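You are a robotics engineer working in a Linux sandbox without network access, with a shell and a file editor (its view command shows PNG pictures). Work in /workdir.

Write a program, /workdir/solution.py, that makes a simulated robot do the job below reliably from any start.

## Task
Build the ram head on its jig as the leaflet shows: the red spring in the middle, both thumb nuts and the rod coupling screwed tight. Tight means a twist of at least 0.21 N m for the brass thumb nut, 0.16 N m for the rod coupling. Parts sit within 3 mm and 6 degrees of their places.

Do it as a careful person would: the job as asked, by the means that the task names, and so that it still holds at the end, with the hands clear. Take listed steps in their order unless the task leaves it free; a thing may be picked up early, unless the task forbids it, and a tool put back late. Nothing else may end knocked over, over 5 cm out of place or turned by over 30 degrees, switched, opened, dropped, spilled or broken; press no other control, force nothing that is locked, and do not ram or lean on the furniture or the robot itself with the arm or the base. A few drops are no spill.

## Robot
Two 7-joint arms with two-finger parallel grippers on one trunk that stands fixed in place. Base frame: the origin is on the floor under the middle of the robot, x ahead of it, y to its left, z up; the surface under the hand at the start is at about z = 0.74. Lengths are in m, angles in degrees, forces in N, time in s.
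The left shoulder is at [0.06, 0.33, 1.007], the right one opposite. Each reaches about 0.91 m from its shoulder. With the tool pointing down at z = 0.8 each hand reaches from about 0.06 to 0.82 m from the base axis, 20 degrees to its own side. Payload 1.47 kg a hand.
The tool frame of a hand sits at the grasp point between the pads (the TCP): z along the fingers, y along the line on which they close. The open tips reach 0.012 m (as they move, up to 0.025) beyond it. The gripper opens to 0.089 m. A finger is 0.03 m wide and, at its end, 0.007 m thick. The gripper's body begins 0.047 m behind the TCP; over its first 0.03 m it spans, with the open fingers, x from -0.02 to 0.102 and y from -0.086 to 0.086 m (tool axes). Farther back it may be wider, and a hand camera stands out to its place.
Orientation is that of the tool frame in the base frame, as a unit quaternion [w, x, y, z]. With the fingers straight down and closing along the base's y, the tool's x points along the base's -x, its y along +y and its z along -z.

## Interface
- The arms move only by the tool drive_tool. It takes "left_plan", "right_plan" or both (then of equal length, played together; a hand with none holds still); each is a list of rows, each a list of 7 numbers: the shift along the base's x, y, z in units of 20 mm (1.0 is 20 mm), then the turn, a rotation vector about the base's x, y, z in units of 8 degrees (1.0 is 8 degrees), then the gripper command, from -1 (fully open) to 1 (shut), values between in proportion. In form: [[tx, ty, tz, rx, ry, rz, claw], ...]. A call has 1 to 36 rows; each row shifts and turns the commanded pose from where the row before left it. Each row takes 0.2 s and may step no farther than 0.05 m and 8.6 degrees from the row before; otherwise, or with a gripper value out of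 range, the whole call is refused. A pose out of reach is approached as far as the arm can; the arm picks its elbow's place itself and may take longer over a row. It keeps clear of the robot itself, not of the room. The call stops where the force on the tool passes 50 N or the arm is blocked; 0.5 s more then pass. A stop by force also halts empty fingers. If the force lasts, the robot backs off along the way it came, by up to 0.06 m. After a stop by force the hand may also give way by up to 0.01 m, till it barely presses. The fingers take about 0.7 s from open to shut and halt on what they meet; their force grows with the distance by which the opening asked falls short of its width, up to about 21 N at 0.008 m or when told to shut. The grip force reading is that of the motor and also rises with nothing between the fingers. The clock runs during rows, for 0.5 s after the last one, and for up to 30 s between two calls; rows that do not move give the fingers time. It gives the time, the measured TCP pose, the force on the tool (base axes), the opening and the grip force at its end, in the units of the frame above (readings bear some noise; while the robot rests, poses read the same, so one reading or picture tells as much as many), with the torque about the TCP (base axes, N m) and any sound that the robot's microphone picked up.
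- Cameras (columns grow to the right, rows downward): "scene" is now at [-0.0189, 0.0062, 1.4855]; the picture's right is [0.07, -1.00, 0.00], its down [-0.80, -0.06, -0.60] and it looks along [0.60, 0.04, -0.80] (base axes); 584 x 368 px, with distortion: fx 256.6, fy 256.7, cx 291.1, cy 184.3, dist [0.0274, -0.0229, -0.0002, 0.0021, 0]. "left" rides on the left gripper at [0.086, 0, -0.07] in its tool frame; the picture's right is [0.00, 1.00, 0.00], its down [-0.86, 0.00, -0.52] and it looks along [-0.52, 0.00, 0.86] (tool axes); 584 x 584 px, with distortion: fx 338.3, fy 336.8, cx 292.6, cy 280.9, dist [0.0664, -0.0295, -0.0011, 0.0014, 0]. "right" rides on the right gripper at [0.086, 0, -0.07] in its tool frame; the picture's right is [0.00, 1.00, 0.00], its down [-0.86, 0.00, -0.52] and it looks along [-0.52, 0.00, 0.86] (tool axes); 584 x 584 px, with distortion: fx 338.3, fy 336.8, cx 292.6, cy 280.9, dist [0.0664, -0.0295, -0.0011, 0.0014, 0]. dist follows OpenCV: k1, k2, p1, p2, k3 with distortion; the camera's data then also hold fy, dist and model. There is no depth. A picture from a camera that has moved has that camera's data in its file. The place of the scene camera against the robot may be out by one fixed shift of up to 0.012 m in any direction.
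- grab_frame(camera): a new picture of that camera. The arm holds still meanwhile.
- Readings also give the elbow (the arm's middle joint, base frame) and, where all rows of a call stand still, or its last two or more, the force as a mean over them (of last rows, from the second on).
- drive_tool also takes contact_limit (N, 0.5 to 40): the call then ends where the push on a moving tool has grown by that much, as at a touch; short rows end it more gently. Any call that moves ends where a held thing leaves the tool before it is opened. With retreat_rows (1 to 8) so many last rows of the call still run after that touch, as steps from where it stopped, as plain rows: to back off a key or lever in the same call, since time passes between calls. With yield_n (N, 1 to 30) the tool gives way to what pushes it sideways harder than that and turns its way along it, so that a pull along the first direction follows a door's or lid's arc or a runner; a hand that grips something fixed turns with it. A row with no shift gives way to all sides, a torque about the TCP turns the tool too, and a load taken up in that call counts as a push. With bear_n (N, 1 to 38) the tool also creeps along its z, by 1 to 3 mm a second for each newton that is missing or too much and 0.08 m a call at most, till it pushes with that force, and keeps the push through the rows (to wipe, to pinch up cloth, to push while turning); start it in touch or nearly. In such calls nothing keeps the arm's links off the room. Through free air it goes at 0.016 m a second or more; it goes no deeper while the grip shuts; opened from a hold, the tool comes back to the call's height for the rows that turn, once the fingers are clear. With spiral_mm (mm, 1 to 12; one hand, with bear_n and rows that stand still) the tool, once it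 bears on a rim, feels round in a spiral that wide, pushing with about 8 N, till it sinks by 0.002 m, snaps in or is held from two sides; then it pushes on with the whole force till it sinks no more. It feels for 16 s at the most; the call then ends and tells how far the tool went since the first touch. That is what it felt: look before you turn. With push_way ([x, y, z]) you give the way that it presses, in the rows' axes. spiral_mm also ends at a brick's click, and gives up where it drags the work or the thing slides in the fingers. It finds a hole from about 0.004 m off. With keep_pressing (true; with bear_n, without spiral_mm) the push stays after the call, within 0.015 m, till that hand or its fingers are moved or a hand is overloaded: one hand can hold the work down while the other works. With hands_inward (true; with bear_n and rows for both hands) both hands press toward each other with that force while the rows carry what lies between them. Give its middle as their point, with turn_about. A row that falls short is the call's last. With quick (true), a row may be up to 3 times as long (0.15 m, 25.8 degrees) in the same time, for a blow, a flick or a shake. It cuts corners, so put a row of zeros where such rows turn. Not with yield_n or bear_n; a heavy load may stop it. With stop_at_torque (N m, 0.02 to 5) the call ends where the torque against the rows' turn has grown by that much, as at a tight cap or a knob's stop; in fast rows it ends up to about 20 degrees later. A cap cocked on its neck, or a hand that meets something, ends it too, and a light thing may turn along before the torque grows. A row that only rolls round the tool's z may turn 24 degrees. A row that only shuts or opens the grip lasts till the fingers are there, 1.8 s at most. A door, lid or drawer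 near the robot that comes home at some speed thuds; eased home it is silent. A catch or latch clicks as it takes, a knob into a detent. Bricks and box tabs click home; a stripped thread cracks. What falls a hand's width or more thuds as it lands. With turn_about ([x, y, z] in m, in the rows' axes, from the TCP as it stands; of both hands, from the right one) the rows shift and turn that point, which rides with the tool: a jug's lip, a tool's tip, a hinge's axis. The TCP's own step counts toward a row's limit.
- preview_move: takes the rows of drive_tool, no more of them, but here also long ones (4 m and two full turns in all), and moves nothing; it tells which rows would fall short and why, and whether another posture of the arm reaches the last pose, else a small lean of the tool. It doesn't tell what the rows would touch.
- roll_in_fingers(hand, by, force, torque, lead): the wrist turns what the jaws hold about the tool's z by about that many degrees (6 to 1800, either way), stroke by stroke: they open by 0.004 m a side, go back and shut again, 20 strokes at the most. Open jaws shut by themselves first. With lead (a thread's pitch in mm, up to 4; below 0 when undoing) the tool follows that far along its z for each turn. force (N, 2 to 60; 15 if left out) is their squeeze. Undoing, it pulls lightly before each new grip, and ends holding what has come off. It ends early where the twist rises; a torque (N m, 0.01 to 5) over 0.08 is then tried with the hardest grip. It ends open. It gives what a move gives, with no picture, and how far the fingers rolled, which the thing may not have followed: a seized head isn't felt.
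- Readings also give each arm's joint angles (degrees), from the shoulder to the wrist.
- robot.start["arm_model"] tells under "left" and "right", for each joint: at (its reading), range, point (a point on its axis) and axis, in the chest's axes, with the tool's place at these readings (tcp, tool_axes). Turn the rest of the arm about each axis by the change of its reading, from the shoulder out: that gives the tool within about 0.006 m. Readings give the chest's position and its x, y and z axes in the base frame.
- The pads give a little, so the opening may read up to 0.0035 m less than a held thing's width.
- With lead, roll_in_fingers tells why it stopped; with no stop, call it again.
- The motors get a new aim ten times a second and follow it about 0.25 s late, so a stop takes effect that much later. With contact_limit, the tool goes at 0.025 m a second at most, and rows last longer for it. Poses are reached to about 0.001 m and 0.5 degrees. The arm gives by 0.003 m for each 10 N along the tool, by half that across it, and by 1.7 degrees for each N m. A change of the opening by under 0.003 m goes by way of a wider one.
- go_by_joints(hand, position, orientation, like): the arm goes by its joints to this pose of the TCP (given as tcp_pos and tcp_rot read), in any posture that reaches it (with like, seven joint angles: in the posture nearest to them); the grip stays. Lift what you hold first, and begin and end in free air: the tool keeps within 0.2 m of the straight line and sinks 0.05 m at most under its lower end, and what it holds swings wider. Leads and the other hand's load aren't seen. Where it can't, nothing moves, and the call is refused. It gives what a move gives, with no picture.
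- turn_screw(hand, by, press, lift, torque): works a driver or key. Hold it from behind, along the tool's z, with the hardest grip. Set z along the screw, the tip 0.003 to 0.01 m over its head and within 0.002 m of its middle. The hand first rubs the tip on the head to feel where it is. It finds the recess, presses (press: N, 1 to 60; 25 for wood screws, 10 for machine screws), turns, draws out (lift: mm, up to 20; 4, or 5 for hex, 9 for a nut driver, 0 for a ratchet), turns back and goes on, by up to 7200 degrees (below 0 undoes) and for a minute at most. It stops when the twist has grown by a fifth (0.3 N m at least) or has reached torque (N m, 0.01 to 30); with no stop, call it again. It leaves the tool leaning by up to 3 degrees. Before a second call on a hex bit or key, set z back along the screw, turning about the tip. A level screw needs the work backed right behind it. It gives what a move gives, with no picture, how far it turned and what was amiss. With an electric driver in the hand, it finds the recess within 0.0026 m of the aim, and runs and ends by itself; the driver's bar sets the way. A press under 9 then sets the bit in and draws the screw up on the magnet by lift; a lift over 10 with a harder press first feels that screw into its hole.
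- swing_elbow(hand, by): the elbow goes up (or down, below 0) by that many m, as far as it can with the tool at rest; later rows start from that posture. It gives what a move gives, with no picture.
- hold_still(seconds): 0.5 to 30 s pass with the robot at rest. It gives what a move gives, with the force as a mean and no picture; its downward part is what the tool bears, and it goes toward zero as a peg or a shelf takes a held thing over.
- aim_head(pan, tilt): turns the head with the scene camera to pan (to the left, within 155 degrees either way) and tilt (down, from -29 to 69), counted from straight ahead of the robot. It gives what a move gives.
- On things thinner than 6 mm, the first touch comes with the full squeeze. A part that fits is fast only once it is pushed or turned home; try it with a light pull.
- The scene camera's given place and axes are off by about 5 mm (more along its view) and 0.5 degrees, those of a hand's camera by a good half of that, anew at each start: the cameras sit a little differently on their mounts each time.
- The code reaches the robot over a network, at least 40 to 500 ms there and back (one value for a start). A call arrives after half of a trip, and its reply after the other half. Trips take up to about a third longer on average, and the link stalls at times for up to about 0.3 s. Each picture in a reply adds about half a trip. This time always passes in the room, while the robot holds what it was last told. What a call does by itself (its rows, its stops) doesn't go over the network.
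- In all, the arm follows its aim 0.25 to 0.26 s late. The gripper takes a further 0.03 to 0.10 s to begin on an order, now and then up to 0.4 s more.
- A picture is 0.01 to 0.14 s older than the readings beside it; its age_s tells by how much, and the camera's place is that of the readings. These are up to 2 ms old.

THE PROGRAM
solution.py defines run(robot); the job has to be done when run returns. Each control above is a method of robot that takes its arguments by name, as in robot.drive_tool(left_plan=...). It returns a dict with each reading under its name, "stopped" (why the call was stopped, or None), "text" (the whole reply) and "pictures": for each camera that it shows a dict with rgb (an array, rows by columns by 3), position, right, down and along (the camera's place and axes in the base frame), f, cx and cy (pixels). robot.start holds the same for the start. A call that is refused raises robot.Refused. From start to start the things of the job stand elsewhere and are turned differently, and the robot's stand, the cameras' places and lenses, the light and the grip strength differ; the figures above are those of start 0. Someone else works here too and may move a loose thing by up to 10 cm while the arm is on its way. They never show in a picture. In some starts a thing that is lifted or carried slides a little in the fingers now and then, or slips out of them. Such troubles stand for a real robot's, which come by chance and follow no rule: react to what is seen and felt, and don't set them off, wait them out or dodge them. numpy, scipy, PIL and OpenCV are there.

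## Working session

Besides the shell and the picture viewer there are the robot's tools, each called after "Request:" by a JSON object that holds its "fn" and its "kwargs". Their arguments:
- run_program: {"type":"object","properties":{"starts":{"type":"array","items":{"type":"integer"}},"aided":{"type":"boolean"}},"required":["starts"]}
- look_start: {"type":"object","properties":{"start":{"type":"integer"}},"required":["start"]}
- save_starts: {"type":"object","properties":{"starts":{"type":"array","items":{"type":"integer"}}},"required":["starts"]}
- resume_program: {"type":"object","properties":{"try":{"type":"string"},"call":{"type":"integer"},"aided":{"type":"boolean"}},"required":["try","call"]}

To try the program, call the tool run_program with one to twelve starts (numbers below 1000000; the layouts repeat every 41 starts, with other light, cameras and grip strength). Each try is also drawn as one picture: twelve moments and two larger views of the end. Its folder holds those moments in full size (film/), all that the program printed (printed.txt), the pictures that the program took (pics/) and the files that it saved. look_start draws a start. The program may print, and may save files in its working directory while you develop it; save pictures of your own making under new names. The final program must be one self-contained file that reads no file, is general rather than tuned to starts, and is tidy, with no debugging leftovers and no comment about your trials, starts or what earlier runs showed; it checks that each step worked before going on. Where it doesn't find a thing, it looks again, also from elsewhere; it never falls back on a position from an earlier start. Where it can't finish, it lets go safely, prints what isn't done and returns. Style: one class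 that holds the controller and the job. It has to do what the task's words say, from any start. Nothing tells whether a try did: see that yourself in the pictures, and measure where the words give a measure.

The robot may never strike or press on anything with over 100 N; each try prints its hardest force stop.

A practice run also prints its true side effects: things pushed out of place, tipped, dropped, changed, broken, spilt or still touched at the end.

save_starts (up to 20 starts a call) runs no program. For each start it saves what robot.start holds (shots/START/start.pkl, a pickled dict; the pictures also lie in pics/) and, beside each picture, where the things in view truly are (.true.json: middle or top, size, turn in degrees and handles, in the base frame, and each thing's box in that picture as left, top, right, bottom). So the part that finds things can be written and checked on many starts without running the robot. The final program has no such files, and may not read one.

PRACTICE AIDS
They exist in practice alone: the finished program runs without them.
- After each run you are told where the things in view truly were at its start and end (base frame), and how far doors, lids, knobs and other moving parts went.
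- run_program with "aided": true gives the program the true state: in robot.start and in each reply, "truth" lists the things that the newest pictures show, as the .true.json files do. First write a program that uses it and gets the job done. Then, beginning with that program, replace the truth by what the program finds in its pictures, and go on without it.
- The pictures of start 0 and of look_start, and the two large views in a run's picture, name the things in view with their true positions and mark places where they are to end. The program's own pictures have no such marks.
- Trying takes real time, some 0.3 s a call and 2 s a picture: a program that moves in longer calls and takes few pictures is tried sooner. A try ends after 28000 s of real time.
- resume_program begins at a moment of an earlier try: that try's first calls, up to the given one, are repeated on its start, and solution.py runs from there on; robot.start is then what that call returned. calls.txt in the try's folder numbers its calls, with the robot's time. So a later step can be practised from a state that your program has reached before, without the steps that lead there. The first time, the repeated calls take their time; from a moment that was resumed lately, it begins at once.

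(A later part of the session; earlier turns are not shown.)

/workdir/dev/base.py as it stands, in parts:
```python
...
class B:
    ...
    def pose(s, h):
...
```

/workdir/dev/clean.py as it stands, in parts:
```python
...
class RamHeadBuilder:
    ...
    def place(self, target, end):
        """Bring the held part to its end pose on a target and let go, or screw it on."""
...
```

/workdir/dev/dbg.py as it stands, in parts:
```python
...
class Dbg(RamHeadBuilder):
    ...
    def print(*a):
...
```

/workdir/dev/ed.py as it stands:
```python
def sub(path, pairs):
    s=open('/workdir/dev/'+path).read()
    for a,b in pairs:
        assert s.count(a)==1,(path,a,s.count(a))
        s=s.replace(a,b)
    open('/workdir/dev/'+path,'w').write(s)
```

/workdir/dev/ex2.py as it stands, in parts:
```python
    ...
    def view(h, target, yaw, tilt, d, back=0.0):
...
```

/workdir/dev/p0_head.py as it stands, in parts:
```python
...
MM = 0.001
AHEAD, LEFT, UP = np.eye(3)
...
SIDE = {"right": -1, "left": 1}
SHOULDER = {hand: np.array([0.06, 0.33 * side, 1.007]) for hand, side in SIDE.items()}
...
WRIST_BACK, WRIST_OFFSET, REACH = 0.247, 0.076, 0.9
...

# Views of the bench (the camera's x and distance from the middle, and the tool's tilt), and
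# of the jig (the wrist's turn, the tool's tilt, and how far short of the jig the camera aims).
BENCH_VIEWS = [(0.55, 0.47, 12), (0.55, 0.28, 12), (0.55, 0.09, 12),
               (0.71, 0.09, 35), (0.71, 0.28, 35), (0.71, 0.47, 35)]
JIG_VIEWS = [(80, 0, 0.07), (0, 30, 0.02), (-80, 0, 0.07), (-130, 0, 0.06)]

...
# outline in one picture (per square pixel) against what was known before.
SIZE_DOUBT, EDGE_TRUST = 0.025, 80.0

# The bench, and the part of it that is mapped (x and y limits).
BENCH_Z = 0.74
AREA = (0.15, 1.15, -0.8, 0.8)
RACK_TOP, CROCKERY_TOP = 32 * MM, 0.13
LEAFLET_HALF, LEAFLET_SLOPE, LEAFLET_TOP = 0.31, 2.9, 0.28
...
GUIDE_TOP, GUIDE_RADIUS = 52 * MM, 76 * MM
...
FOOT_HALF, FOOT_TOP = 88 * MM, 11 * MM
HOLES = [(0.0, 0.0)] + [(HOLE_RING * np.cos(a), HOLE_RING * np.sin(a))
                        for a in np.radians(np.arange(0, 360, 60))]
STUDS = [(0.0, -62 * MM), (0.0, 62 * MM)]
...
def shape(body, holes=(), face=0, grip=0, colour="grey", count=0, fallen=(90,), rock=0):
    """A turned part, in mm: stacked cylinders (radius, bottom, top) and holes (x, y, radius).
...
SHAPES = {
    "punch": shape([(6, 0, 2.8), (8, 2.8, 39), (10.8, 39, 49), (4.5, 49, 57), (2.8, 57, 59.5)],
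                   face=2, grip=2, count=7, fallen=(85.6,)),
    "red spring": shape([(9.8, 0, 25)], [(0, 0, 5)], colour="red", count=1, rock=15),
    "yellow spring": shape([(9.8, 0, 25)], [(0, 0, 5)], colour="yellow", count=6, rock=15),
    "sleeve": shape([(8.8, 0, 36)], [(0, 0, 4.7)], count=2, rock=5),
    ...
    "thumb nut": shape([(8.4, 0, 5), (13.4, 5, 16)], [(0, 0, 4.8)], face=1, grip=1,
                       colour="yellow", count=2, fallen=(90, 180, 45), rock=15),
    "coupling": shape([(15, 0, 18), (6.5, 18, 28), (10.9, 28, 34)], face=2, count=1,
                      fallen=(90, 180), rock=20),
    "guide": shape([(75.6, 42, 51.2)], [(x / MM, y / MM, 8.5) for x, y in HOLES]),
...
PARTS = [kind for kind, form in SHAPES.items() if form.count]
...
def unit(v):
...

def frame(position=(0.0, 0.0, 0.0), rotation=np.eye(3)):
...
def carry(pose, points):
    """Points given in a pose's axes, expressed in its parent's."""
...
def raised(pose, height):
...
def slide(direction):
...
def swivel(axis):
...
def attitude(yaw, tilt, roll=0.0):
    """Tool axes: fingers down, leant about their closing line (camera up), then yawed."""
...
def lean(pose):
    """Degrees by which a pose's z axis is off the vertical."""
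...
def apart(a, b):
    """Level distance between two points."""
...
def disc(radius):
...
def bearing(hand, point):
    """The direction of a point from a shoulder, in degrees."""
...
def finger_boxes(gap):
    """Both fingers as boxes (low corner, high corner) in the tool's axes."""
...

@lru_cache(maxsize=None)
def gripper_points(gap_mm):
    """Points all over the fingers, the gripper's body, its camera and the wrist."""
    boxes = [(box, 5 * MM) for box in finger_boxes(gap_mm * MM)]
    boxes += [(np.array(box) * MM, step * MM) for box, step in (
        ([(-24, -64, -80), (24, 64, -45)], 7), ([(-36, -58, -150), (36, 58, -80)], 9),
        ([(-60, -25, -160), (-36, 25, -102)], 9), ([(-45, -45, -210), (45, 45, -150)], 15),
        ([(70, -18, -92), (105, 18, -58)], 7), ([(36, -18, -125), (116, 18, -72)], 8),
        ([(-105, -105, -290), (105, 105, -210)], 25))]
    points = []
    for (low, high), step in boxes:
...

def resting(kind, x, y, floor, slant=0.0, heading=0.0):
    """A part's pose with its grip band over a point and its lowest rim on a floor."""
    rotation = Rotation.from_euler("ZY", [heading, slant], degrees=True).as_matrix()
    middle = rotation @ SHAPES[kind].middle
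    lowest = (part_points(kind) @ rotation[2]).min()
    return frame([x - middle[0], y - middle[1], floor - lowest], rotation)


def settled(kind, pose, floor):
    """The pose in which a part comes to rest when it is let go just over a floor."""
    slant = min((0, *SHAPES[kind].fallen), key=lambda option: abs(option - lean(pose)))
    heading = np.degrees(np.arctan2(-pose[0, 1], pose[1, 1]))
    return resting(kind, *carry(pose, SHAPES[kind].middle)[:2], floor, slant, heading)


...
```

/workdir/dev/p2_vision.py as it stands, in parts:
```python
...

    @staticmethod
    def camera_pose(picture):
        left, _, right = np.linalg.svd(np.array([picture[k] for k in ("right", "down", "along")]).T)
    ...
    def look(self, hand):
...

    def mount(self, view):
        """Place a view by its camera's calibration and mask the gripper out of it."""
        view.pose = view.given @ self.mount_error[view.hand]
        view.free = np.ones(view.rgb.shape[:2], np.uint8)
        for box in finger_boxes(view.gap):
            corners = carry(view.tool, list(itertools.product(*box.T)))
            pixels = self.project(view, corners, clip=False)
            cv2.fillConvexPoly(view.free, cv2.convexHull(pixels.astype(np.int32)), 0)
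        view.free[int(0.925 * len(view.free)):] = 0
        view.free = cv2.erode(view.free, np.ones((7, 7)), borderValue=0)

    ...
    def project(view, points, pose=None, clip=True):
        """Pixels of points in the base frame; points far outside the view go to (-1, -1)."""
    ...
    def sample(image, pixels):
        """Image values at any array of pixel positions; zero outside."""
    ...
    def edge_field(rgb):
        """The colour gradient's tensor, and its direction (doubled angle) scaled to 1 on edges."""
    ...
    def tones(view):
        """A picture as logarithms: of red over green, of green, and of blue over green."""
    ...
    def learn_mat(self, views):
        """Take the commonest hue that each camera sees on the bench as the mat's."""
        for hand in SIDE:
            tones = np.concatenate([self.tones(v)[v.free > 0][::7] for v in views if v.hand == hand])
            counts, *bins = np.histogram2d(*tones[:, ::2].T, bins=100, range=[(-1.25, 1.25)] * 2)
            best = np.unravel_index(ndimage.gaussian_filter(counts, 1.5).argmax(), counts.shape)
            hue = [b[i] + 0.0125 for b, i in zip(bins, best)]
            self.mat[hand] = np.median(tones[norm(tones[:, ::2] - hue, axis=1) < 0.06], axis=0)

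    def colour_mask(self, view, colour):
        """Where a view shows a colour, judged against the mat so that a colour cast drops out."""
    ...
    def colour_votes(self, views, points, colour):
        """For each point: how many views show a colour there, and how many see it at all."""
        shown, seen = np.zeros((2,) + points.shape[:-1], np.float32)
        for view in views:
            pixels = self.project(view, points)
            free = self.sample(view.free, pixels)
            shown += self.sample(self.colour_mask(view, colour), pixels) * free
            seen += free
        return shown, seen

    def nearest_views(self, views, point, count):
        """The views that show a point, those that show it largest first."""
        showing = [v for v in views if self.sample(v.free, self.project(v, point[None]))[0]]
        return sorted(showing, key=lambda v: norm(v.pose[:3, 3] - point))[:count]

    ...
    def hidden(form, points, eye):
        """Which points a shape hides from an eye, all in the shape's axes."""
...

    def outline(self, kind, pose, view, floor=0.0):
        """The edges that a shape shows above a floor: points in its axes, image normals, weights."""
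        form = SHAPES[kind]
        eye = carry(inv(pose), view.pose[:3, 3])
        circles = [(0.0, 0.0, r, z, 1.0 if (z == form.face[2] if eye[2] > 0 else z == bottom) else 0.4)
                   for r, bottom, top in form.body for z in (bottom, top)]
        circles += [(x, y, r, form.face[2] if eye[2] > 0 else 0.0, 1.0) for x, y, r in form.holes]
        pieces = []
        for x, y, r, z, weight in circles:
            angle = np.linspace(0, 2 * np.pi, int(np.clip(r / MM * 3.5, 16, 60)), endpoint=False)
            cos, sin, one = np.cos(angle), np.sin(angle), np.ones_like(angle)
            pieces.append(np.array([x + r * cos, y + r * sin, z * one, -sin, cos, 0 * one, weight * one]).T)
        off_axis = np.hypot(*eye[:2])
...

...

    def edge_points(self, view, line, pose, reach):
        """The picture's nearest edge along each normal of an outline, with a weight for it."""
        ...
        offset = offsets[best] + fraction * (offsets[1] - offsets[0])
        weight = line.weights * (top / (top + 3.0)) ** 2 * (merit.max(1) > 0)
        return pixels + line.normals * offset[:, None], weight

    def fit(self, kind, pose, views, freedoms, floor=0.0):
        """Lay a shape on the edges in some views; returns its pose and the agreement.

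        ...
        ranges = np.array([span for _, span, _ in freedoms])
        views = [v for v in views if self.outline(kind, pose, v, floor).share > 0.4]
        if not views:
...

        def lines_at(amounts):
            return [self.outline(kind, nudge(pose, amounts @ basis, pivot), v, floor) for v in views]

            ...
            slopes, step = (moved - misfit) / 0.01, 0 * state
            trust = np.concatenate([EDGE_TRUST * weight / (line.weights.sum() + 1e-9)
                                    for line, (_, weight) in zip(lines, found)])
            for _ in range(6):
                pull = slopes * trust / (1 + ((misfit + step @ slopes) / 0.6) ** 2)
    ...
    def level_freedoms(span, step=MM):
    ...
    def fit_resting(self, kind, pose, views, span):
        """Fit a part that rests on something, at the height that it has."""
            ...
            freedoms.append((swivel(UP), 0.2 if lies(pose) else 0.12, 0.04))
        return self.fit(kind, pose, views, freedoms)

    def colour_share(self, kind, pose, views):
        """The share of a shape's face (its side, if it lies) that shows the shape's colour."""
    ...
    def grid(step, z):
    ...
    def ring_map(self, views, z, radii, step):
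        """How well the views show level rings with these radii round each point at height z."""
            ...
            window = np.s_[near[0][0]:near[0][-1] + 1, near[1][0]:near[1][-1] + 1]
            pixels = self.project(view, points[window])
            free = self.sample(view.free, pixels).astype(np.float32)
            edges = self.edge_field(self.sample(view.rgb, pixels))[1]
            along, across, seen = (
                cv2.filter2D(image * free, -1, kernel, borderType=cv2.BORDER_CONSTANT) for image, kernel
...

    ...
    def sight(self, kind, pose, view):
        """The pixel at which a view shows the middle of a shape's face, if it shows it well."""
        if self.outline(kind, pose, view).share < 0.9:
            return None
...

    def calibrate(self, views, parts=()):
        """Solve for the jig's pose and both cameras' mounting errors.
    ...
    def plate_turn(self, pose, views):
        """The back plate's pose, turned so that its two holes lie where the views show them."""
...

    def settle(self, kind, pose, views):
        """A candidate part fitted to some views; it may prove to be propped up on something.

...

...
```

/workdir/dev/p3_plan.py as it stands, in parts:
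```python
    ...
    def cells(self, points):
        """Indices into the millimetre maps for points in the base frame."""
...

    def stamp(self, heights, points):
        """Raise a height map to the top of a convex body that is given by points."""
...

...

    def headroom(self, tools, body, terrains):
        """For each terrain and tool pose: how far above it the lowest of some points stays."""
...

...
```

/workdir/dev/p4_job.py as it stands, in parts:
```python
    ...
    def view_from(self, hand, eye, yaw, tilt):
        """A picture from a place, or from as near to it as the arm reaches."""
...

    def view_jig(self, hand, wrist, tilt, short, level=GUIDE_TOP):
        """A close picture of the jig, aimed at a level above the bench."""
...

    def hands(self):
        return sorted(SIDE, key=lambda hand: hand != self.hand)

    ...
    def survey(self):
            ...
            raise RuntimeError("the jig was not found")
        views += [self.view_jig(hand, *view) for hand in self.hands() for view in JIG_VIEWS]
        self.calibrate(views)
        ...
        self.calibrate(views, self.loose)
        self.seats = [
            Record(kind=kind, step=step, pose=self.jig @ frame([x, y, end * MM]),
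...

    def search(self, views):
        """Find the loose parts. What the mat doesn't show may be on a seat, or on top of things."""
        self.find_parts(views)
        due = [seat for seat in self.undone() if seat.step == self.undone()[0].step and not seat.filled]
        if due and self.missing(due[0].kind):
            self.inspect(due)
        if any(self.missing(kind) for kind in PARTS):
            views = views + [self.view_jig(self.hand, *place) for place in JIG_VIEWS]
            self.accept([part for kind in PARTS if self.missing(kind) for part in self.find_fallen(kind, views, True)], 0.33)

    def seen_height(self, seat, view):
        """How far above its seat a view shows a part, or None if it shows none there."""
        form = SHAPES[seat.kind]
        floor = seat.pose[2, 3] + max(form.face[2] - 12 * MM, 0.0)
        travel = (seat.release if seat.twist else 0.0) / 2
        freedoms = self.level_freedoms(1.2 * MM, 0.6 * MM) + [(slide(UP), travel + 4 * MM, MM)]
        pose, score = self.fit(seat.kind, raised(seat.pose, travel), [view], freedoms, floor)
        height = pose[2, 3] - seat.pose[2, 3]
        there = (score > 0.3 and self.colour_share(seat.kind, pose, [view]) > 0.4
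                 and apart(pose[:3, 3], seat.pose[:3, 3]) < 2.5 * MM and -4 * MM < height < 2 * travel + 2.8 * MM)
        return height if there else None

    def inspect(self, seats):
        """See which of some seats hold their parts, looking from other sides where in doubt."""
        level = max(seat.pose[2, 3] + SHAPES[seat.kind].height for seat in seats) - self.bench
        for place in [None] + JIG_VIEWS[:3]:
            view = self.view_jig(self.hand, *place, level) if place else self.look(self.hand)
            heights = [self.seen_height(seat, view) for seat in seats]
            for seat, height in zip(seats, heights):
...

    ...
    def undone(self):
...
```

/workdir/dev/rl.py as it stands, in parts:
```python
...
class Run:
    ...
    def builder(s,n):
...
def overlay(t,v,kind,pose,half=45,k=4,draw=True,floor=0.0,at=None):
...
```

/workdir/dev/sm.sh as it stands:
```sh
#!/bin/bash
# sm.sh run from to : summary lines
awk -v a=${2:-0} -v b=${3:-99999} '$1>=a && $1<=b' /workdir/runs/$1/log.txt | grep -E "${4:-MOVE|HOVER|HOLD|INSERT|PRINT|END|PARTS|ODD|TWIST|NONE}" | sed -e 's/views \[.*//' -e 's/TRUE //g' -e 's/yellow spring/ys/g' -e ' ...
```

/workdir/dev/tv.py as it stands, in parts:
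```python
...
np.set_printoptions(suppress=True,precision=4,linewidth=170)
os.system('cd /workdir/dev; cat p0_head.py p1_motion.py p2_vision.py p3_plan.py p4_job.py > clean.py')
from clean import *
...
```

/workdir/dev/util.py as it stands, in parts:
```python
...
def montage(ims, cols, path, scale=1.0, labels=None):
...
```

```bash
cd /workdir/dev; cat > e1.py <<'E'
from ed import sub
s=open('p2_vision.py').read()
def between(a,b,new):
    global s
    i=s.index(a); j=s.index(b,i) if b else len(s)
    s=s[:i]+new+s[j:]
between('    def mount(self, view):','    @staticmethod\n    def project', '''    def mount(self, view, solids=()):
        """Place a view by its camera's calibration, and note how far down each pixel's sight is clear.

        The gripper and known solids block it; a broad solid leaves clear what may lie on it.
        """
        def silhouette(points):
            return cv2.convexHull(self.project(view, points, clip=False).astype(np.int32))

        view.pose = view.given @ self.mount_error[view.hand]
        clear = np.ones(view.rgb.shape[:2], np.float32)
        fingers = [carry(view.tool, list(itertools.product(*box.T))) for box in finger_boxes(view.gap)]
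        for points in sorted(solids, key=lambda solid: solid[:, 2].max()) + fingers:
            broad = np.ptp(points[:, 0]) > 0.1
            cv2.fillConvexPoly(clear, silhouette(points), broad * (view.pose[2, 3] - points[:, 2].max() + MM))
            cv2.polylines(clear, [silhouette(points), silhouette(points[len(points) // 2:])], True, 0)
        clear[int(0.925 * len(clear)):] = 0
        view.clear = cv2.erode(clear, np.ones((7, 7)), borderValue=0)

    def show(self, view, image, points):
        """What an image of a view shows at some points in the base frame, and which are in sight."""
        pixels = self.project(view, points)
        return self.sample(image, pixels), self.sample(view.clear, pixels) > view.pose[2, 3] - points[..., 2]

    def in_sight(self, view, points):
        return self.show(view, view.clear, points)[1]

''')
s=s.replace("self.tones(v)[v.free > 0]","self.tones(v)[v.clear > 0]")
between('        for view in views:\n            pixels = self.project(view, points)\n            free','        return shown, seen','''        for view in views:
            mask, visible = self.show(view, self.colour_mask(view, colour), points)
            shown += mask * visible
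            seen += visible
''')
s=s.replace("if self.sample(v.free, self.project(v, point[None]))[0]]","if self.in_sight(v, point[None])[0]]")
between('    def outline(self','    def edge_points','''    def outline(self, kind, pose, view, floor=0.0, coloured=False):
        """The edges that a shape shows above a floor: points in its axes, image normals, weights.

        If its colour is to count, also points just inside its silhouette and as many outside it.
        """
        form = SHAPES[kind]
        eye = carry(inv(pose), view.pose[:3, 3])
        circles = [(0.0, 0.0, r, z, 1.0 if (z == form.face[2] if eye[2] > 0 else z == bottom) else 0.4)
                   for r, bottom, top in form.body for z in (bottom, top)]
        circles += [(x, y, r, form.face[2] if eye[2] > 0 else 0.0, 1.0) for x, y, r in form.holes]
        pieces = [circle_points(*circle) for circle in circles]
        off_axis = np.hypot(*eye[:2])
        for (r, bottom, top), side in itertools.product(form.body, (1, -1)):
            angle = np.arctan2(eye[1], eye[0]) + side * np.arccos(min(r / off_axis, 1.0))
            flank = [r * np.cos(angle), r * np.sin(angle), 0, 0, 0, 1, 0.7 * off_axis / norm(eye)]
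            pieces.append(flank + np.arange(bottom + MM, top - 0.5 * MM, 2 * MM)[:, None] * np.eye(7)[2])
        table = np.concatenate(pieces)
        table = table[~self.hidden(form, table[:, :3], eye) & (carry(pose, table[:, :3])[:, 2] > floor)]
        points, tangents, weights = table[:, :3], table[:, 3:6], table[:, 6]
        ahead, here = self.project(view, carry(pose, [points + 0.1 * MM * tangents, points]))
        line = Record(points=points, normals=unit((ahead - here)[:, ::-1] * [1, -1] + 1e-12),
                      weights=weights / (weights.sum() + 1e-9), colour=coloured and form.colour)
        if coloured:
            aside = 3.2 * MM * unit(np.cross(tangents[::2], points[::2] - eye))
            pairs = np.array([points[::2] + aside, points[::2] - aside])
            inside = self.hidden(form, 2 * pairs.reshape(-1, 3) - eye, eye).reshape(2, -1)
            line.patches = np.r_[pairs[inside & ~inside[::-1]], pairs[~inside & inside[::-1]]]
        return line

    def share_in_sight(self, kind, pose, view, floor=0.0):
        line = self.outline(kind, pose, view, floor)
        return self.in_sight(view, carry(pose, line.points)) @ line.weights

    def agreement(self, view, line, poses):
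        """How well an outline lies on the picture's edges at each of some poses; about 1 is best.

        Steel flanks mirror the mat and show hardly any edge, so a loose part's colour counts too.
        """
        def shown(image, points):
            points = points @ np.swapaxes(poses[:, :3, :3], 1, 2) + poses[:, None, :3, 3]
            return self.show(view, image, points.astype(np.float32))

        nx, ny = line.normals.T
        edges, visible = shown(view.edges, line.points)
        along = edges[..., 0] * (nx * nx - ny * ny) + edges[..., 1] * (2 * nx * ny)
        score = (along * visible) @ line.weights / np.maximum(visible @ line.weights, 0.5)
        if line.colour:
            mask, visible = (np.split(a, 2, axis=1) for a in shown(self.colour_mask(view, line.colour), line.patches))
            inside, outside = ((m * v).sum(1) / np.maximum(v.sum(1), 0.5 * v.shape[1]) for m, v in zip(mask, visible))
            score += 0.4 * (inside - outside)
        return score

''')
s=s.replace('''        weight = line.weights * (top / (top + 3.0)) ** 2 * (merit.max(1) > 0)
''','''        weight = line.weights * self.in_sight(view, carry(pose, line.points))
        weight *= (top / (top + 3.0)) ** 2 * (merit.max(1) > 0) / (weight.sum() + 1e-9)
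''')
s=s.replace("def fit(self, kind, pose, views, freedoms, floor=0.0):","def fit(self, kind, pose, views, freedoms, floor=0.0, coloured=False):")
s=s.replace("if self.outline(kind, pose, v, floor).share > 0.4]","if self.share_in_sight(kind, pose, v, floor) > 0.4]")
s=s.replace("pivot), v, floor) for v in views]","pivot), v, floor, coloured) for v in views]")
s=s.replace('''            trust = np.concatenate([EDGE_TRUST * weight / (line.weights.sum() + 1e-9)
                                    for line, (_, weight) in zip(lines, found)])
''','''            trust = EDGE_TRUST * np.concatenate([weight for _, weight in found])
''')
s=s.replace("        return self.fit(kind, pose, views, freedoms)\n","        return self.fit(kind, pose, views, freedoms, coloured=True)\n")
s=s.replace('''            pixels = self.project(view, points[window])
            free = self.sample(view.free, pixels).astype(np.float32)
            edges = self.edge_field(self.sample(view.rgb, pixels))[1]
''','''            rgb, visible = self.show(view, view.rgb, points[window])
            edges, free = self.edge_field(rgb)[1], visible.astype(np.float32)
''')
s=s.replace("if self.outline(kind, pose, view).share < 0.9:","if self.share_in_sight(kind, pose, view) < 0.9:")
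open('p2_vision.py','w').write(s)
sub('p0_head.py',[('''@lru_cache(maxsize=None)
def part_points(kind):''','''@lru_cache(maxsize=None)
def circle_points(x, y, radius, z, weight):
    """Rows of a point on a level circle, the circle's direction there, and a weight."""
    angle = np.linspace(0, 2 * np.pi, int(np.clip(radius / MM * 3.5, 16, 60)), endpoint=False)
    cos, sin, one = np.cos(angle), np.sin(angle), np.ones_like(angle)
    return np.array([x + radius * cos, y + radius * sin, z * one, -sin, cos, 0 * one, weight * one]).T


@lru_cache(maxsize=None)
def part_points(kind):'''),
('''def resting(kind''','''def cylinders(parts):
    """The cylinders that some parts are made of, each as the points on its two rims."""
    return [rims for part in parts
            for rims in np.split(carry(part.pose, part_points(part.kind)), len(SHAPES[part.kind].body))]


def resting(kind'''),
('fallen=(90, 180, 45)','fallen=(90, 180)'),
('[(15, 0, 18), (6.5, 18, 28), (10.9, 28, 34)], face=2, count=1,\n                      fallen=(90, 180)','[(15.2, 0, 17.6), (7, 17.6, 27.6), (10.9, 27.6, 34)], face=2, count=1,\n                      fallen=(90, 104, 180)'),
])
E
python3 e1.py; grep -n "free\b" p2_vision.py p4_job.py | head
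```

```text
p2_vision.py:317:            edges, free = self.edge_field(rgb)[1], visible.astype(np.float32)
p2_vision.py:319:                cv2.filter2D(image * free, -1, kernel, borderType=cv2.BORDER_CONSTANT) for image, kernel
p4_job.py:211:        """Set the held part down on a free spot, standing if the way it is held allows."""
```

```bash
cd /workdir/dev; cat > e2.py <<'E'
from ed import sub
s=open('p2_vision.py').read()
def between(a,b,new):
    global s
    i=s.index(a); j=s.index(b,i) if b else len(s)
    s=s[:i]+new+s[j:]
between('    def settle(self',None,'''    def settle(self, kind, pose, views, may_lean):
        """A candidate part fitted to some views; it may prove to be propped up on something.

        Its score lets each view be out by a millimetre or so.
        """
        pose, score = self.fit_resting(kind, pose, views, 3 * MM)
        freedoms = self.level_freedoms(3 * MM, 1.5 * MM) + [(slide(UP), 6 * MM, 2 * MM)]
        freedoms += [(swivel(axis), 0.2, 0.1) for axis in pose[:3, :2].T if may_lean]
        propped, better = self.fit(kind, pose, views, freedoms, coloured=True)
        before, after = (carry(option, part_points(kind))[:, 2] for option in (pose, propped))
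        if len(views) > 1 and better > score + 0.05 and abs(after - before).max() > 2.5 * MM:
            pose = raised(propped, max(self.bench - after.min(), 0.0))
        shifted = np.array([frame([x, y, 0.0]) @ pose for x, y in itertools.product(np.arange(-2, 3) * 0.7 * MM, repeat=2)])
        score = np.mean([self.agreement(v, self.outline(kind, pose, v, coloured=True), shifted).max() for v in views])
        return Record(kind=kind, pose=pose, score=score * (self.colour_share(kind, pose, views) > 0.5))

    def find_standing(self, kind, views):
        """Candidates for parts of a kind that stand on the bench, by the rings on their tops."""
        form = SHAPES[kind]
        radius, _, top = form.face
        radii = [radius] + [r for _, y, r in form.holes if y == 0]
        points, score = self.ring_map(views, self.bench + top + MM, radii, max(1.25 * MM, radius / 30))
        peaks = np.argwhere((score > 0.2) & (score == cv2.dilate(score, disc(4))))
        found = []
        for i, j in sorted(peaks, key=lambda p: -score[tuple(p)])[:50]:
            pose = frame([*points[i, j, :2], self.bench])
            near = self.nearest_views(views, points[i, j], 4)
            if (apart(points[i, j], self.jig[:3, 3]) < GUIDE_RADIUS or not self.on_mat[self.cells(points[i, j])]
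                    or self.colour_share(kind, pose, near) < 0.55):
                continue
            if kind == "back plate":
                pose = self.plate_turn(self.fit_resting(kind, pose, near, 4 * MM)[0], near[:3])
            found.append(self.settle(kind, pose, near, False))
            if len(found) >= self.missing(kind) + 4:
                break
        return found

    def find_anyhow(self, kind, place, radius, views):
        """Candidates for a part near a place: in any attitude, resting on whatever is there."""
        form, terrain = SHAPES[kind], self.terrain()
        points = self.grid(2 * MM, 0.0)
        points[..., 2] = terrain[::2, ::2] + form.grip[1:].mean().clip(max=10 * MM)
        shown, seen = self.colour_votes(views, points, form.colour)
        likely = cv2.dilate(cv2.erode((shown > 0.4 * seen).view(np.uint8), disc(1)), disc(7)) > 0
        spots = points[likely & (norm(points[..., :2] - place[:2], axis=2) < radius)]
        tiles = ((spots[:, :2] - place[:2]) // 0.04) @ [1, 100]
        blurred = [Record(**{**vars(v), "edges": 1.6 * cv2.GaussianBlur(v.edges, (0, 0), 1.4)}) for v in views]
        found = []
        for tile in (spots[tiles == index] for index in np.unique(tiles)):
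            near = self.nearest_views(blurred, tile.mean(0), 3)
            for pose in attitudes(kind) if near else ():
                rims = carry(pose, part_points(kind)[::2])
                rims = rims[rims[:, 2] < form.width] + tile[:, None] * [1, 1, 0]
                poses = np.tile(pose, (len(tile), 1, 1))
                poses[:, :3, 3] += np.c_[tile[:, :2], (terrain[self.cells(rims)] - rims[..., 2]).max(1)]
                typical = frame(poses[:, :3, 3].mean(0), pose[:3, :3])
                scores = np.mean([self.agreement(v, self.outline(kind, typical, v, coloured=True), poses) for v in near], 0)
                found.append((scores.max() + 0.04 * (round(lean(pose)) in np.round([0, *form.fallen])), poses[scores.argmax()]))
        distinct = []
        for _, pose in sorted(found, key=lambda f: -f[0]):
            ends = carry(pose, [0 * UP, form.height * UP])
            if len(distinct) < 10 and all(abs(ends - other).max() > 6 * MM for other, _ in distinct):
                distinct.append((ends, pose))
        return [self.settle(kind, pose, views, True) for _, pose in distinct]

    def hiding_places(self, views):
        """Where lost parts may be, as points and radii: odd patches on the mat, then the tops of things."""
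        points = self.grid(2 * MM, self.bench + 9 * MM)
        shown, seen = self.colour_votes(views, points, "mat")
        odd = (shown < 0.45 * seen) & (self.on_mat & (self.terrain() < self.bench + MM))[::2, ::2]
        odd = cv2.morphologyEx(odd.view(np.uint8), cv2.MORPH_OPEN, disc(2))
        labels, count = ndimage.label(cv2.dilate(odd, disc(3)))
        patches = sorted((points[(labels == i + 1) & (odd > 0)] for i in range(count)), key=len, reverse=True)
        places = [(patch.mean(0), 15 * MM + 1.2 * MM * np.sqrt(len(patch))) for patch in patches[:6]]
        places.append((self.jig[:3, 3] + GUIDE_TOP * UP, 0.12))
        places += [(part.pose[:3, 3], 0.1) for part in self.loose if part.kind == "back plate"]
        rack = points[(self.on_mat & (self.relief > self.bench + MM))[::2, ::2]]
        return places + [(np.median(rack, 0), 0.13)] * (len(rack) > 0)

    def missing(self, kind):
        return SHAPES[kind].count - sum(part.kind == kind for part in self.loose + self.fitted)

    def accept(self, candidates, least):
        """Add the best candidates to the loose parts, as many as are missing and as have room."""
        for part in sorted(candidates, key=lambda c: -c.score):
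            doubt = 0.15 * any(apart(part.pose[:3, 3], ghost) < 0.03 for ghost in self.ghosts)
            if part.score > least + doubt and self.missing(part.kind) > 0:
                core = carry(part.pose, np.outer([0.25, 0.5, 0.75], SHAPES[part.kind].height * UP))
                taken = self.stamp(np.zeros_like(self.relief), cylinders(self.loose + self.fitted))
                if np.median(taken[self.cells(core)] - core[:, 2]) < 0:
                    self.loose.append(part)

    def set_aside(self, views, without=None):
        """Mask what is known out of some views, so that it is not taken for something else."""
        solids = self.solids(without)
        for view in views:
            self.mount(view, solids)
        return views
''')
open('p2_vision.py','w').write(s)

s=open('p3_plan.py').read()
between('    def stamp(self','    def headroom','''    def stamp(self, heights, solids):
        """Raise a height map to the tops of some convex solids, each given by points."""
        for points in solids:
            rows, columns = self.cells(points)
            patch = heights[rows.min():rows.max() + 1, columns.min():columns.max() + 1]
            hull = cv2.convexHull(np.c_[columns - columns.min(), rows - rows.min()])
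            inside = cv2.fillConvexPoly(np.zeros(patch.shape, np.uint8), hull, 1) > 0
            patch[inside] = np.maximum(patch[inside], points[:, 2].max())
        return heights

    def solids(self, without=None):
        """The jig and the known parts as convex solids, each with the points of its top last."""
        foot = [(a * FOOT_HALF, b * FOOT_HALF, z) for z in (0.0, FOOT_TOP) for a in (1, -1) for b in (1, -1)]
        jig = [Record(kind=kind, pose=self.jig @ frame([*place, 0.0]))
               for kind, places in (("guide", HOLES[:1]), ("hole", HOLES), ("stud", STUDS)) for place in places]
        return [carry(self.jig, foot), *cylinders(jig + [p for p in self.loose + self.fitted if p is not without])]

    def terrain(self, without=None):
        """The height of everything on the bench."""
        return self.stamp(self.relief.copy(), self.solids(without))

    def map_bench(self, views):
        """Map the mat and the heights of the other things that cover it: rack, leaflet and crockery."""
        def hides_mat(height):
            shown, seen = self.colour_votes(views, self.grid(4 * MM, self.bench + height), "mat")
            return cv2.resize(shown / (seen + 0.5), self.relief.shape[::-1]) < 0.2

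        covered = hides_mat(0.0) & (self.stamp(np.zeros_like(self.relief), self.solids()) == 0)
        covered = cv2.morphologyEx(covered.view(np.uint8), cv2.MORPH_OPEN, np.ones((41, 41))) > 0
        points = self.grid(MM, 0.0)[..., :2]
        x, y = np.moveaxis(points - self.jig[:2, 3], -1, 0)
        behind = covered & (x > FOOT_HALF + 25 * MM)
        leaflet = behind & (abs(y) < LEAFLET_HALF)
        slope = np.minimum(LEAFLET_SLOPE * (np.cumsum(leaflet, axis=0) + 10) * MM, LEAFLET_TOP)
        heights = np.select([leaflet, behind, covered], [slope, CROCKERY_TOP, RACK_TOP])
        self.relief = (self.bench + heights).astype(np.float32)
        beyond = ~ndimage.binary_fill_holes(~covered) & ~behind
        self.on_mat = (cv2.dilate(beyond.view(np.uint8), np.ones((61, 61)))
                       | cv2.dilate(behind.view(np.uint8), np.ones((25, 25)))) == 0
        self.on_mat &= np.min([norm(points - shoulder[:2], axis=2) for shoulder in SHOULDER.values()], 0) < REACH

''')
open('p3_plan.py','w').write(s)
sub('p0_head.py',[('''def settled(kind''','''@lru_cache(maxsize=None)
def attitudes(kind):
    """Poses in which a part that was dropped may come to rest, as on a floor at the origin."""
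    form = SHAPES[kind]
    steepest = max(form.fallen, default=36)
    slants = {0, *form.fallen, *range(0, int(steepest) + 20, 18 if form.fallen else 8)} - {90} | {*form.fallen}
    return [resting(kind, 0.0, 0.0, 0.0, slant, heading) for slant in sorted(slants) if slant <= 180
            for heading in np.linspace(0, 360, 1 + int(np.sin(np.radians(slant)) * max(form.height, 25 * MM) / (1.3 * MM)), False)]


def settled(kind''')])
E
python3 e2.py; cat > c4.py <<'E'
from rl import *
r=Run('014_start7'); b=r.builder(64)
l=[l for l in r.log if ' PARTS ' in l][0]
V=[r.view(b,k) for k in eval(l.split('views')[1])]
ims=[]
c=None
b.loose=[p for p in b.loose if p.kind=='back plate']
b.map_bench(V)
rack=b.on_mat&(b.relief>b.bench+MM)
P=b.grid(MM,0)[rack]; c=np.median(P,0); print(c,len(P))
for h in (0,0.016,0.032):
    g=b.grid(MM,b.bench+h); i,j=b.cells(c); g=g[i-130:i+130,j-130:j+130]
    sh,se=b.colour_votes(V,g,'mat'); ims.append((np.dstack([sh/(se+.5)<0.2,sh/(se+.5)<0.05,sh/(se+.5)<0.05])*255).astype(np.uint8))
for h in (0,0.004,0.032):
    g=b.grid(MM,b.bench+h); g=g[i-130:i+130,j-130:j+130]
    v=b.nearest_views(V,np.r_[c[:2],0.77],1)[0]
    ims.append(b.show(v,v.rgb,g)[0])
montage(ims,3,'/tmp/m.png',2)
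E
python3 c4.py
```

```text
[0.641 0.176 0.   ] 19492
```

View /tmp/m.png

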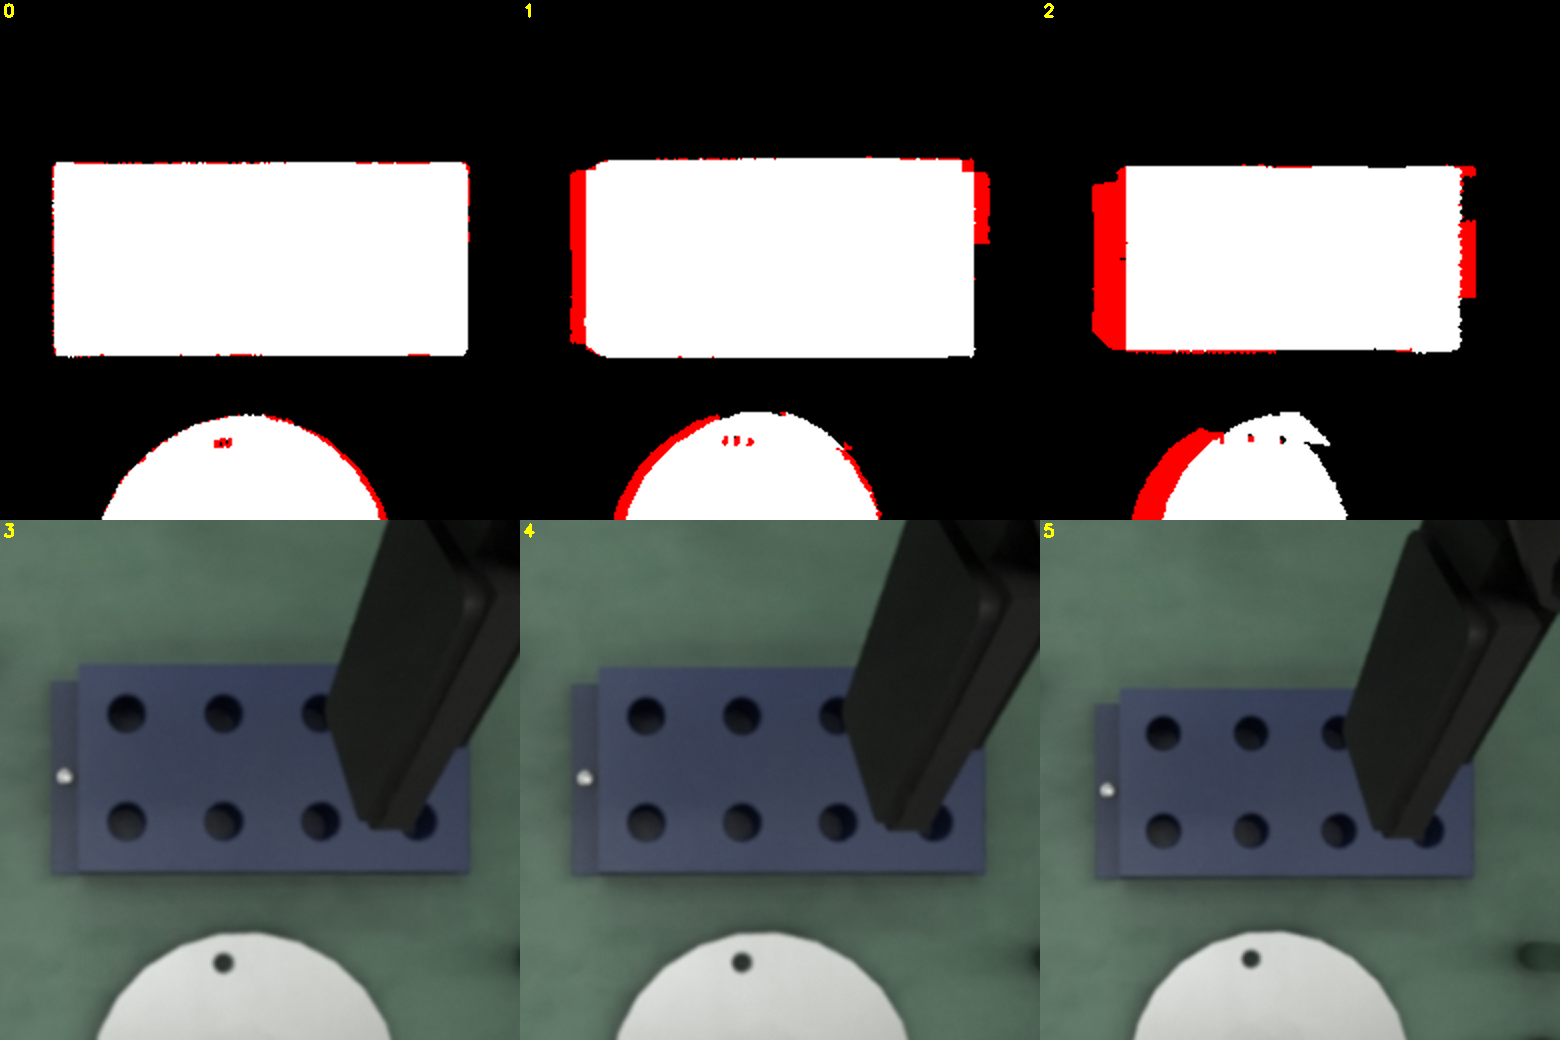

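```bash
cd /workdir/dev; cat > e3.py <<'E'
from ed import sub
sub('p3_plan.py',[('''        def hides_mat(height):
            shown, seen = self.colour_votes(views, self.grid(4 * MM, self.bench + height), "mat")
            return cv2.resize(shown / (seen + 0.5), self.relief.shape[::-1]) < 0.2

        covered = hides_mat(0.0) & (''','''        def mat_shown(height):
            shown, seen = self.colour_votes(views, self.grid(2 * MM, self.bench + height), "mat")
            return cv2.resize(shown / (seen + 0.5), self.relief.shape[::-1])

        covered = (mat_shown(0.0) < 0.2) & ('''),
('''        heights = np.select([leaflet, behind, covered], [slope, CROCKERY_TOP, RACK_TOP])
''','''        high = covered & (cv2.erode(mat_shown(RACK_TOP), disc(2)) < 0.05)
        heights = np.select([leaflet, behind, high, covered], [slope, CROCKERY_TOP, RACK_TOP, FLANGE_TOP])
''')])
sub('p0_head.py',[('RACK_TOP, CROCKERY_TOP = 32 * MM, 0.13','RACK_TOP, FLANGE_TOP, CROCKERY_TOP = 32 * MM, 4.5 * MM, 0.13'),
('''# Views of the bench (the camera's x and distance from the middle, and the tool's tilt), and
# of the jig (the wrist's turn, the tool's tilt, and how far short of the jig the camera aims).''','''# Views of the bench (the camera's x and distance from the middle, and the tool's tilt), and close
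# views of a place (the wrist's turn, the tool's tilt, and how far short of it the camera aims).'''),
('JIG_VIEWS = [(80, 0, 0.07), (0, 30, 0.02), (-80, 0, 0.07), (-130, 0, 0.06)]','CLOSE_VIEWS = [(80, 0, 0.07), (0, 30, 0.02), (-80, 0, 0.07), (-130, 0, 0.06)]')])
s=open('p4_job.py').read()
def between(a,b,new):
    global s
    i=s.index(a); j=s.index(b,i) if b else len(s)
    s=s[:i]+new+s[j:]
between('    def view_jig(','    def hands','''    def view_of(self, hand, point, wrist, tilt, short):
        """A close picture of a point."""
        yaw = bearing(hand, point) + SIDE[hand] * (180 + wrist)
        sight = attitude(yaw, tilt) @ [-0.38, 0, 0.925]
        aim = point + short * unit((SHOULDER[hand] - point) * [1, 1, 0])
        return self.view_from(hand, aim + 0.2 * sight / sight[2], yaw, tilt)

''')
between('        views += [self.view_jig(hand, *view) for hand','        self.seats = [','''        views += [self.view_of(hand, self.jig[:3, 3] + GUIDE_TOP * UP, *way)
                  for hand in self.hands() for way in CLOSE_VIEWS]
        self.calibrate(views)
        for kind in ("punch", "yellow spring"):
            self.accept(self.find_standing(kind, views), SURE)
        self.calibrate(views, self.loose)
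        self.loose = []
        self.accept(self.find_standing("back plate", views), SURE)
        if not self.loose:
            raise RuntimeError("the back plate was not found")
        self.map_bench(views)
''')
between('    def search(self','    def seen_height','''    def search(self, views):
        """List the loose parts afresh. What doesn't stand on the mat is looked for from close by."""
        self.loose = []
        for kinds in (["back plate"], PARTS):
            self.set_aside(views)
            self.accept([part for kind in kinds if self.missing(kind) for part in self.find_standing(kind, views)], SURE)
        due = [seat for seat in self.undone() if seat.step == self.undone()[0].step and not seat.filled]
        if due and self.missing(due[0].kind):
            self.inspect(due)
        found = []
        for place, radius in self.hiding_places(self.set_aside(views)):
            lost = [kind for kind in PARTS if self.missing(kind)]
            if lost:
                hand = min(SIDE, key=lambda h: apart(place, SHOULDER[h]) - 0.1 * (h == self.hand))
                close = self.set_aside([self.view_of(hand, place, *way) for way in CLOSE_VIEWS[:3]])
                found += [part for kind in lost for part in self.find_anyhow(kind, place, radius, close)]
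                self.accept(found, SURE)
        self.accept(found, LIKELY)

''')
s=s.replace('''        level = max(seat.pose[2, 3] + SHAPES[seat.kind].height for seat in seats) - self.bench
        for place in [None] + JIG_VIEWS[:3]:
            view = self.view_jig(self.hand, *place, level) if place else self.look(self.hand)
''','''        top = np.r_[self.jig[:2, 3], max(seat.pose[2, 3] + SHAPES[seat.kind].height for seat in seats)]
        for way in [None] + CLOSE_VIEWS[:3]:
            view = self.view_of(self.hand, top, *way) if way else self.look(self.hand)
''')
open('p4_job.py','w').write(s)
sub('p0_head.py',[('SIZE_DOUBT, EDGE_TRUST = 0.025, 80.0\n','SIZE_DOUBT, EDGE_TRUST = 0.025, 80.0\n\n# The scores at which a loose part counts as surely found, and as worth going for.\nSURE, LIKELY = 0.6, 0.45\n')])
E
python3 e3.py; cat > a6.py <<'E'
from rl import *
# on-top cases: name:n  -> hunt on the jig with the recorded jig views
for spec in sys.argv[1:]:
    name,n,kind=spec.split(':'); n=int(n); kind=[k for k in PARTS if k.startswith(kind)][0]
    r=Run('014_start'+name); b=r.builder(n)
    b.relief[b.stamp(np.zeros_like(b.relief),b.solids()[:12])>0]=b.bench
    if name=='7' and n>600:
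        for s in b.seats[:7]: s.filled=True
    b.loose=[p for p in b.loose if lean(p.pose)<1 and p.score>0.4]
    ks=[k for k in r.looks if k<=n][-4:-1]
    V=b.set_aside([r.view(b,k) for k in ks])
    T=time.time(); F=b.find_anyhow(kind,b.jig[:3,3],0.12,V)
    print(spec,ks,'%.0fs'%(time.time()-T),[l.split('ODDTRUE')[1] for l in r.log if 'ODDTRUE' in l and int(l.split()[0])==n])
    F.sort(key=lambda f:-f.score)
    for f in F[:5]: print('   %.2f'%f.score,carry(f.pose,SHAPES[kind].height/2*UP),'lean %.0f'%lean(f.pose))
    ims=[overlay(b,v,kind,F[0].pose,half=150 if 'back' in kind else 75,k=1.2 if 'back' in kind else 2.4) for v in V]+[cv2.resize((V[0].rgb*(0.4+0.6*(V[0].clear[...,None]>0))).astype(np.uint8),(360,360))]
    montage(ims,4,'/tmp/m_%s_%d.png'%(name,n))
E
python3 a6.py 3:175:pun 8:362:red & python3 a6.py 7:677:yel 1:745:back; wait; sh sm.sh 014_start18 1310 1420 'PARTS|FORCED|cands 0.33'
```

```text
7:677:yel [668, 671, 674] 26s [' yellow spring [0.729, -0.112, 0.818] tilt 22']
   0.88 [ 0.7292 -0.1117  0.8191] lean 22
   0.88 [ 0.7295 -0.1111  0.8177] lean 18
   0.87 [ 0.7278 -0.112   0.8195] lean 24
   0.85 [ 0.7289 -0.111   0.8186] lean 17
   0.55 [ 0.7233 -0.1123  0.8258] lean 22
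1:745:back [736, 739, 742] 109s [' yellow spring [0.568, -0.079, 0.814] tilt 180', ' ram back plate [0.701, 0.036, 0.786] tilt 21']
   0.32 [ 0.6178 -0.081   0.8055] lean 7
   0.23 [ 0.6206 -0.08    0.8085] lean 16
   0.19 [ 0.6039 -0.0454  0.8091] lean 32
   0.15 [ 0.6026 -0.0394  0.8552] lean 16
   0.15 [ 0.6024 -0.0444  0.8405] lean 16
3:175:pun [166, 169, 172] 205s [' ram punch [0.631, -0.014, 0.802] tilt 80']
   0.17 [0.6472 0.024  0.8009] lean 86
   0.00 [ 0.5402 -0.105   0.7807] lean 18
   0.00 [ 0.5377 -0.1055  0.7807] lean 18
   0.00 [0.6439 0.0415 0.8549] lean 89
   0.00 [0.6443 0.0412 0.8454] lean 86
8:362:red [353, 356, 359] 10s [' red spring [0.666, -0.101, 0.803] tilt 87']
   0.77 [ 0.665  -0.101   0.8042] lean 87
   0.77 [ 0.665  -0.1009  0.8042] lean 86
   0.76 [ 0.6651 -0.101   0.8042] lean 87
   0.74 [ 0.6633 -0.1053  0.8074] lean 99
   0.74 [ 0.665  -0.1009  0.8043] lean 93
1321 2918.5 FORCED DROP coupling part 0.96 foot [ 0.6176 -0.1419 0.8926]
1386 3044.0 cands 0.33 took [] left [('coupl', 0.29, 90, [0.566, 0.216, 0.787]), ('coupl', 0.28, 90, [0.631, -0.166, 0.85]), ('coupl', 0.28, 90, [0.567, 0.216, 0.787]), ('coupl', 0.28, 90, [
1386 3044.0 PARTS 190s jig [ 0.6105 -0.1295 0.7403] yaw 0.18 missing {'coupling': 1} 
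```

```bash
cd /workdir/dev; cat > a7.py <<'E'
from rl import *
r=Run('014_start3'); n=175; b=r.builder(n); kind='punch'
b.relief[b.stamp(np.zeros_like(b.relief),b.solids()[:12])>0]=b.bench
b.loose=[p for p in b.loose if lean(p.pose)<1 and p.score>0.4]
V=b.set_aside([r.view(b,k) for k in (166,169,172)])
best=None
for h in range(0,360,6):
    p=resting(kind,0,0,0,80,h); p[:3,3]+=np.array([0.631,-0.014,0.802])-carry(p,0.03*UP)
    s=np.mean([b.agreement(v,b.outline(kind,p,v,coloured=True),p[None])[0] for v in V])
    if not best or s>best[0]: best=s,p,h
print(best); f=b.settle(kind,best[1],V,True); print(f.score,lean(f.pose),carry(f.pose,.03*UP),b.colour_share(kind,f.pose,V))
for v in V: print([b.agreement(v,b.outline(kind,f.pose,v,coloured=c),f.pose[None])[0] for c in (False,True)], b.share_in_sight(kind,f.pose,v))
ims=[overlay(b,v,kind,f.pose,half=75,k=2.4) for v in V]
for v in V:
    w=Record(**vars(v)); w.rgb=(v.rgb*(0.4+0.6*(v.clear[...,None]>0))).astype(np.uint8); ims.append(overlay(b,w,kind,f.pose,half=75,k=2.4,draw=False))
for v in V:
    w=Record(**vars(v)); w.rgb=np.dstack([b.colour_mask(v,'grey')*255]*3); ims.append(overlay(b,w,kind,f.pose,half=75,k=2.4,draw=True))
montage(ims,3,'/tmp/m.png'); print(len(attitudes(kind)),{k:len(attitudes(k)) for k in PARTS})
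import cProfile,pstats
pr=cProfile.Profile(); pr.enable(); b.find_anyhow(kind,np.array([0.631,-0.014,0.8]),0.03,V); pr.disable(); pstats.Stats(pr).sort_stats('tottime').print_stats(14)
E
python3 a7.py | cut -c1-150
```

```text
(np.float64(0.10863126894333891), array([[-0.0182,  0.9945, -0.1029,  0.6341],
       [-0.1727, -0.1045, -0.9794,  0.0154],
       [-0.9848,  0.    ,  0.1736,  0.7968],
       [ 0.    ,  0.    ,  0.    ,  1.    ]]), 264)
0.27034914790464065 80.0 [ 0.6318 -0.014   0.802 ] 1.0
[np.float64(0.2601073841043377), np.float64(0.294393098390052)] 0.3734183614864848
[np.float64(0.27470131385418695), np.float64(0.27470131385418695)] 0.5326860563518966
[np.float64(0.24497588524389063), np.float64(0.17830921857722398)] 0.25895321262018667
171 {'punch': 171, 'red spring': 93, 'yellow spring': 93, 'sleeve': 132, 'back plate': 90, 'thumb nut': 128, 'coupling': 199}
         866899 function calls in 23.817 seconds

   Ordered by: internal time
   List reduced from 218 to 14 due to restriction <14>

   ncalls  tottime  percall  cumtime  percall filename:lineno(function)
     4698    8.738    0.002    9.234    0.002 /workdir/dev/clean.py:557(project)
     1998    4.612    0.002   17.150    0.009 /workdir/dev/clean.py:692(shown)
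     4719    2.133    0.000    2.133    0.000 {remap}
      999    1.075    0.001   18.690    0.019 /workdir/dev/clean.py:687(agreement)
     2400    0.882    0.000    1.297    0.001 /workdir/dev/clean.py:639(hidden)
     1230    0.783    0.001    3.198    0.003 /workdir/dev/clean.py:654(outline)
     2274    0.718    0.000   12.321    0.005 /workdir/dev/clean.py:549(show)
    11210    0.511    0.000    0.511    0.000 {method 'astype' of 'numpy.ndarray' objects}
    39945    0.375    0.000    0.375    0.000 {method 'reduce' of 'numpy.ufunc' objects}
     4719    0.356    0.000    2.767    0.001 /workdir/dev/clean.py:576(sample)
        1    0.320    0.320   23.816   23.816 /workdir/dev/clean.py:950(find_anyhow)
    24762    0.257    0.000    0.257    0.000 {built-in method numpy.zeros}
     5879    0.147    0.000    0.157    0.000 /workdir/dev/clean.py:128(carry)
```

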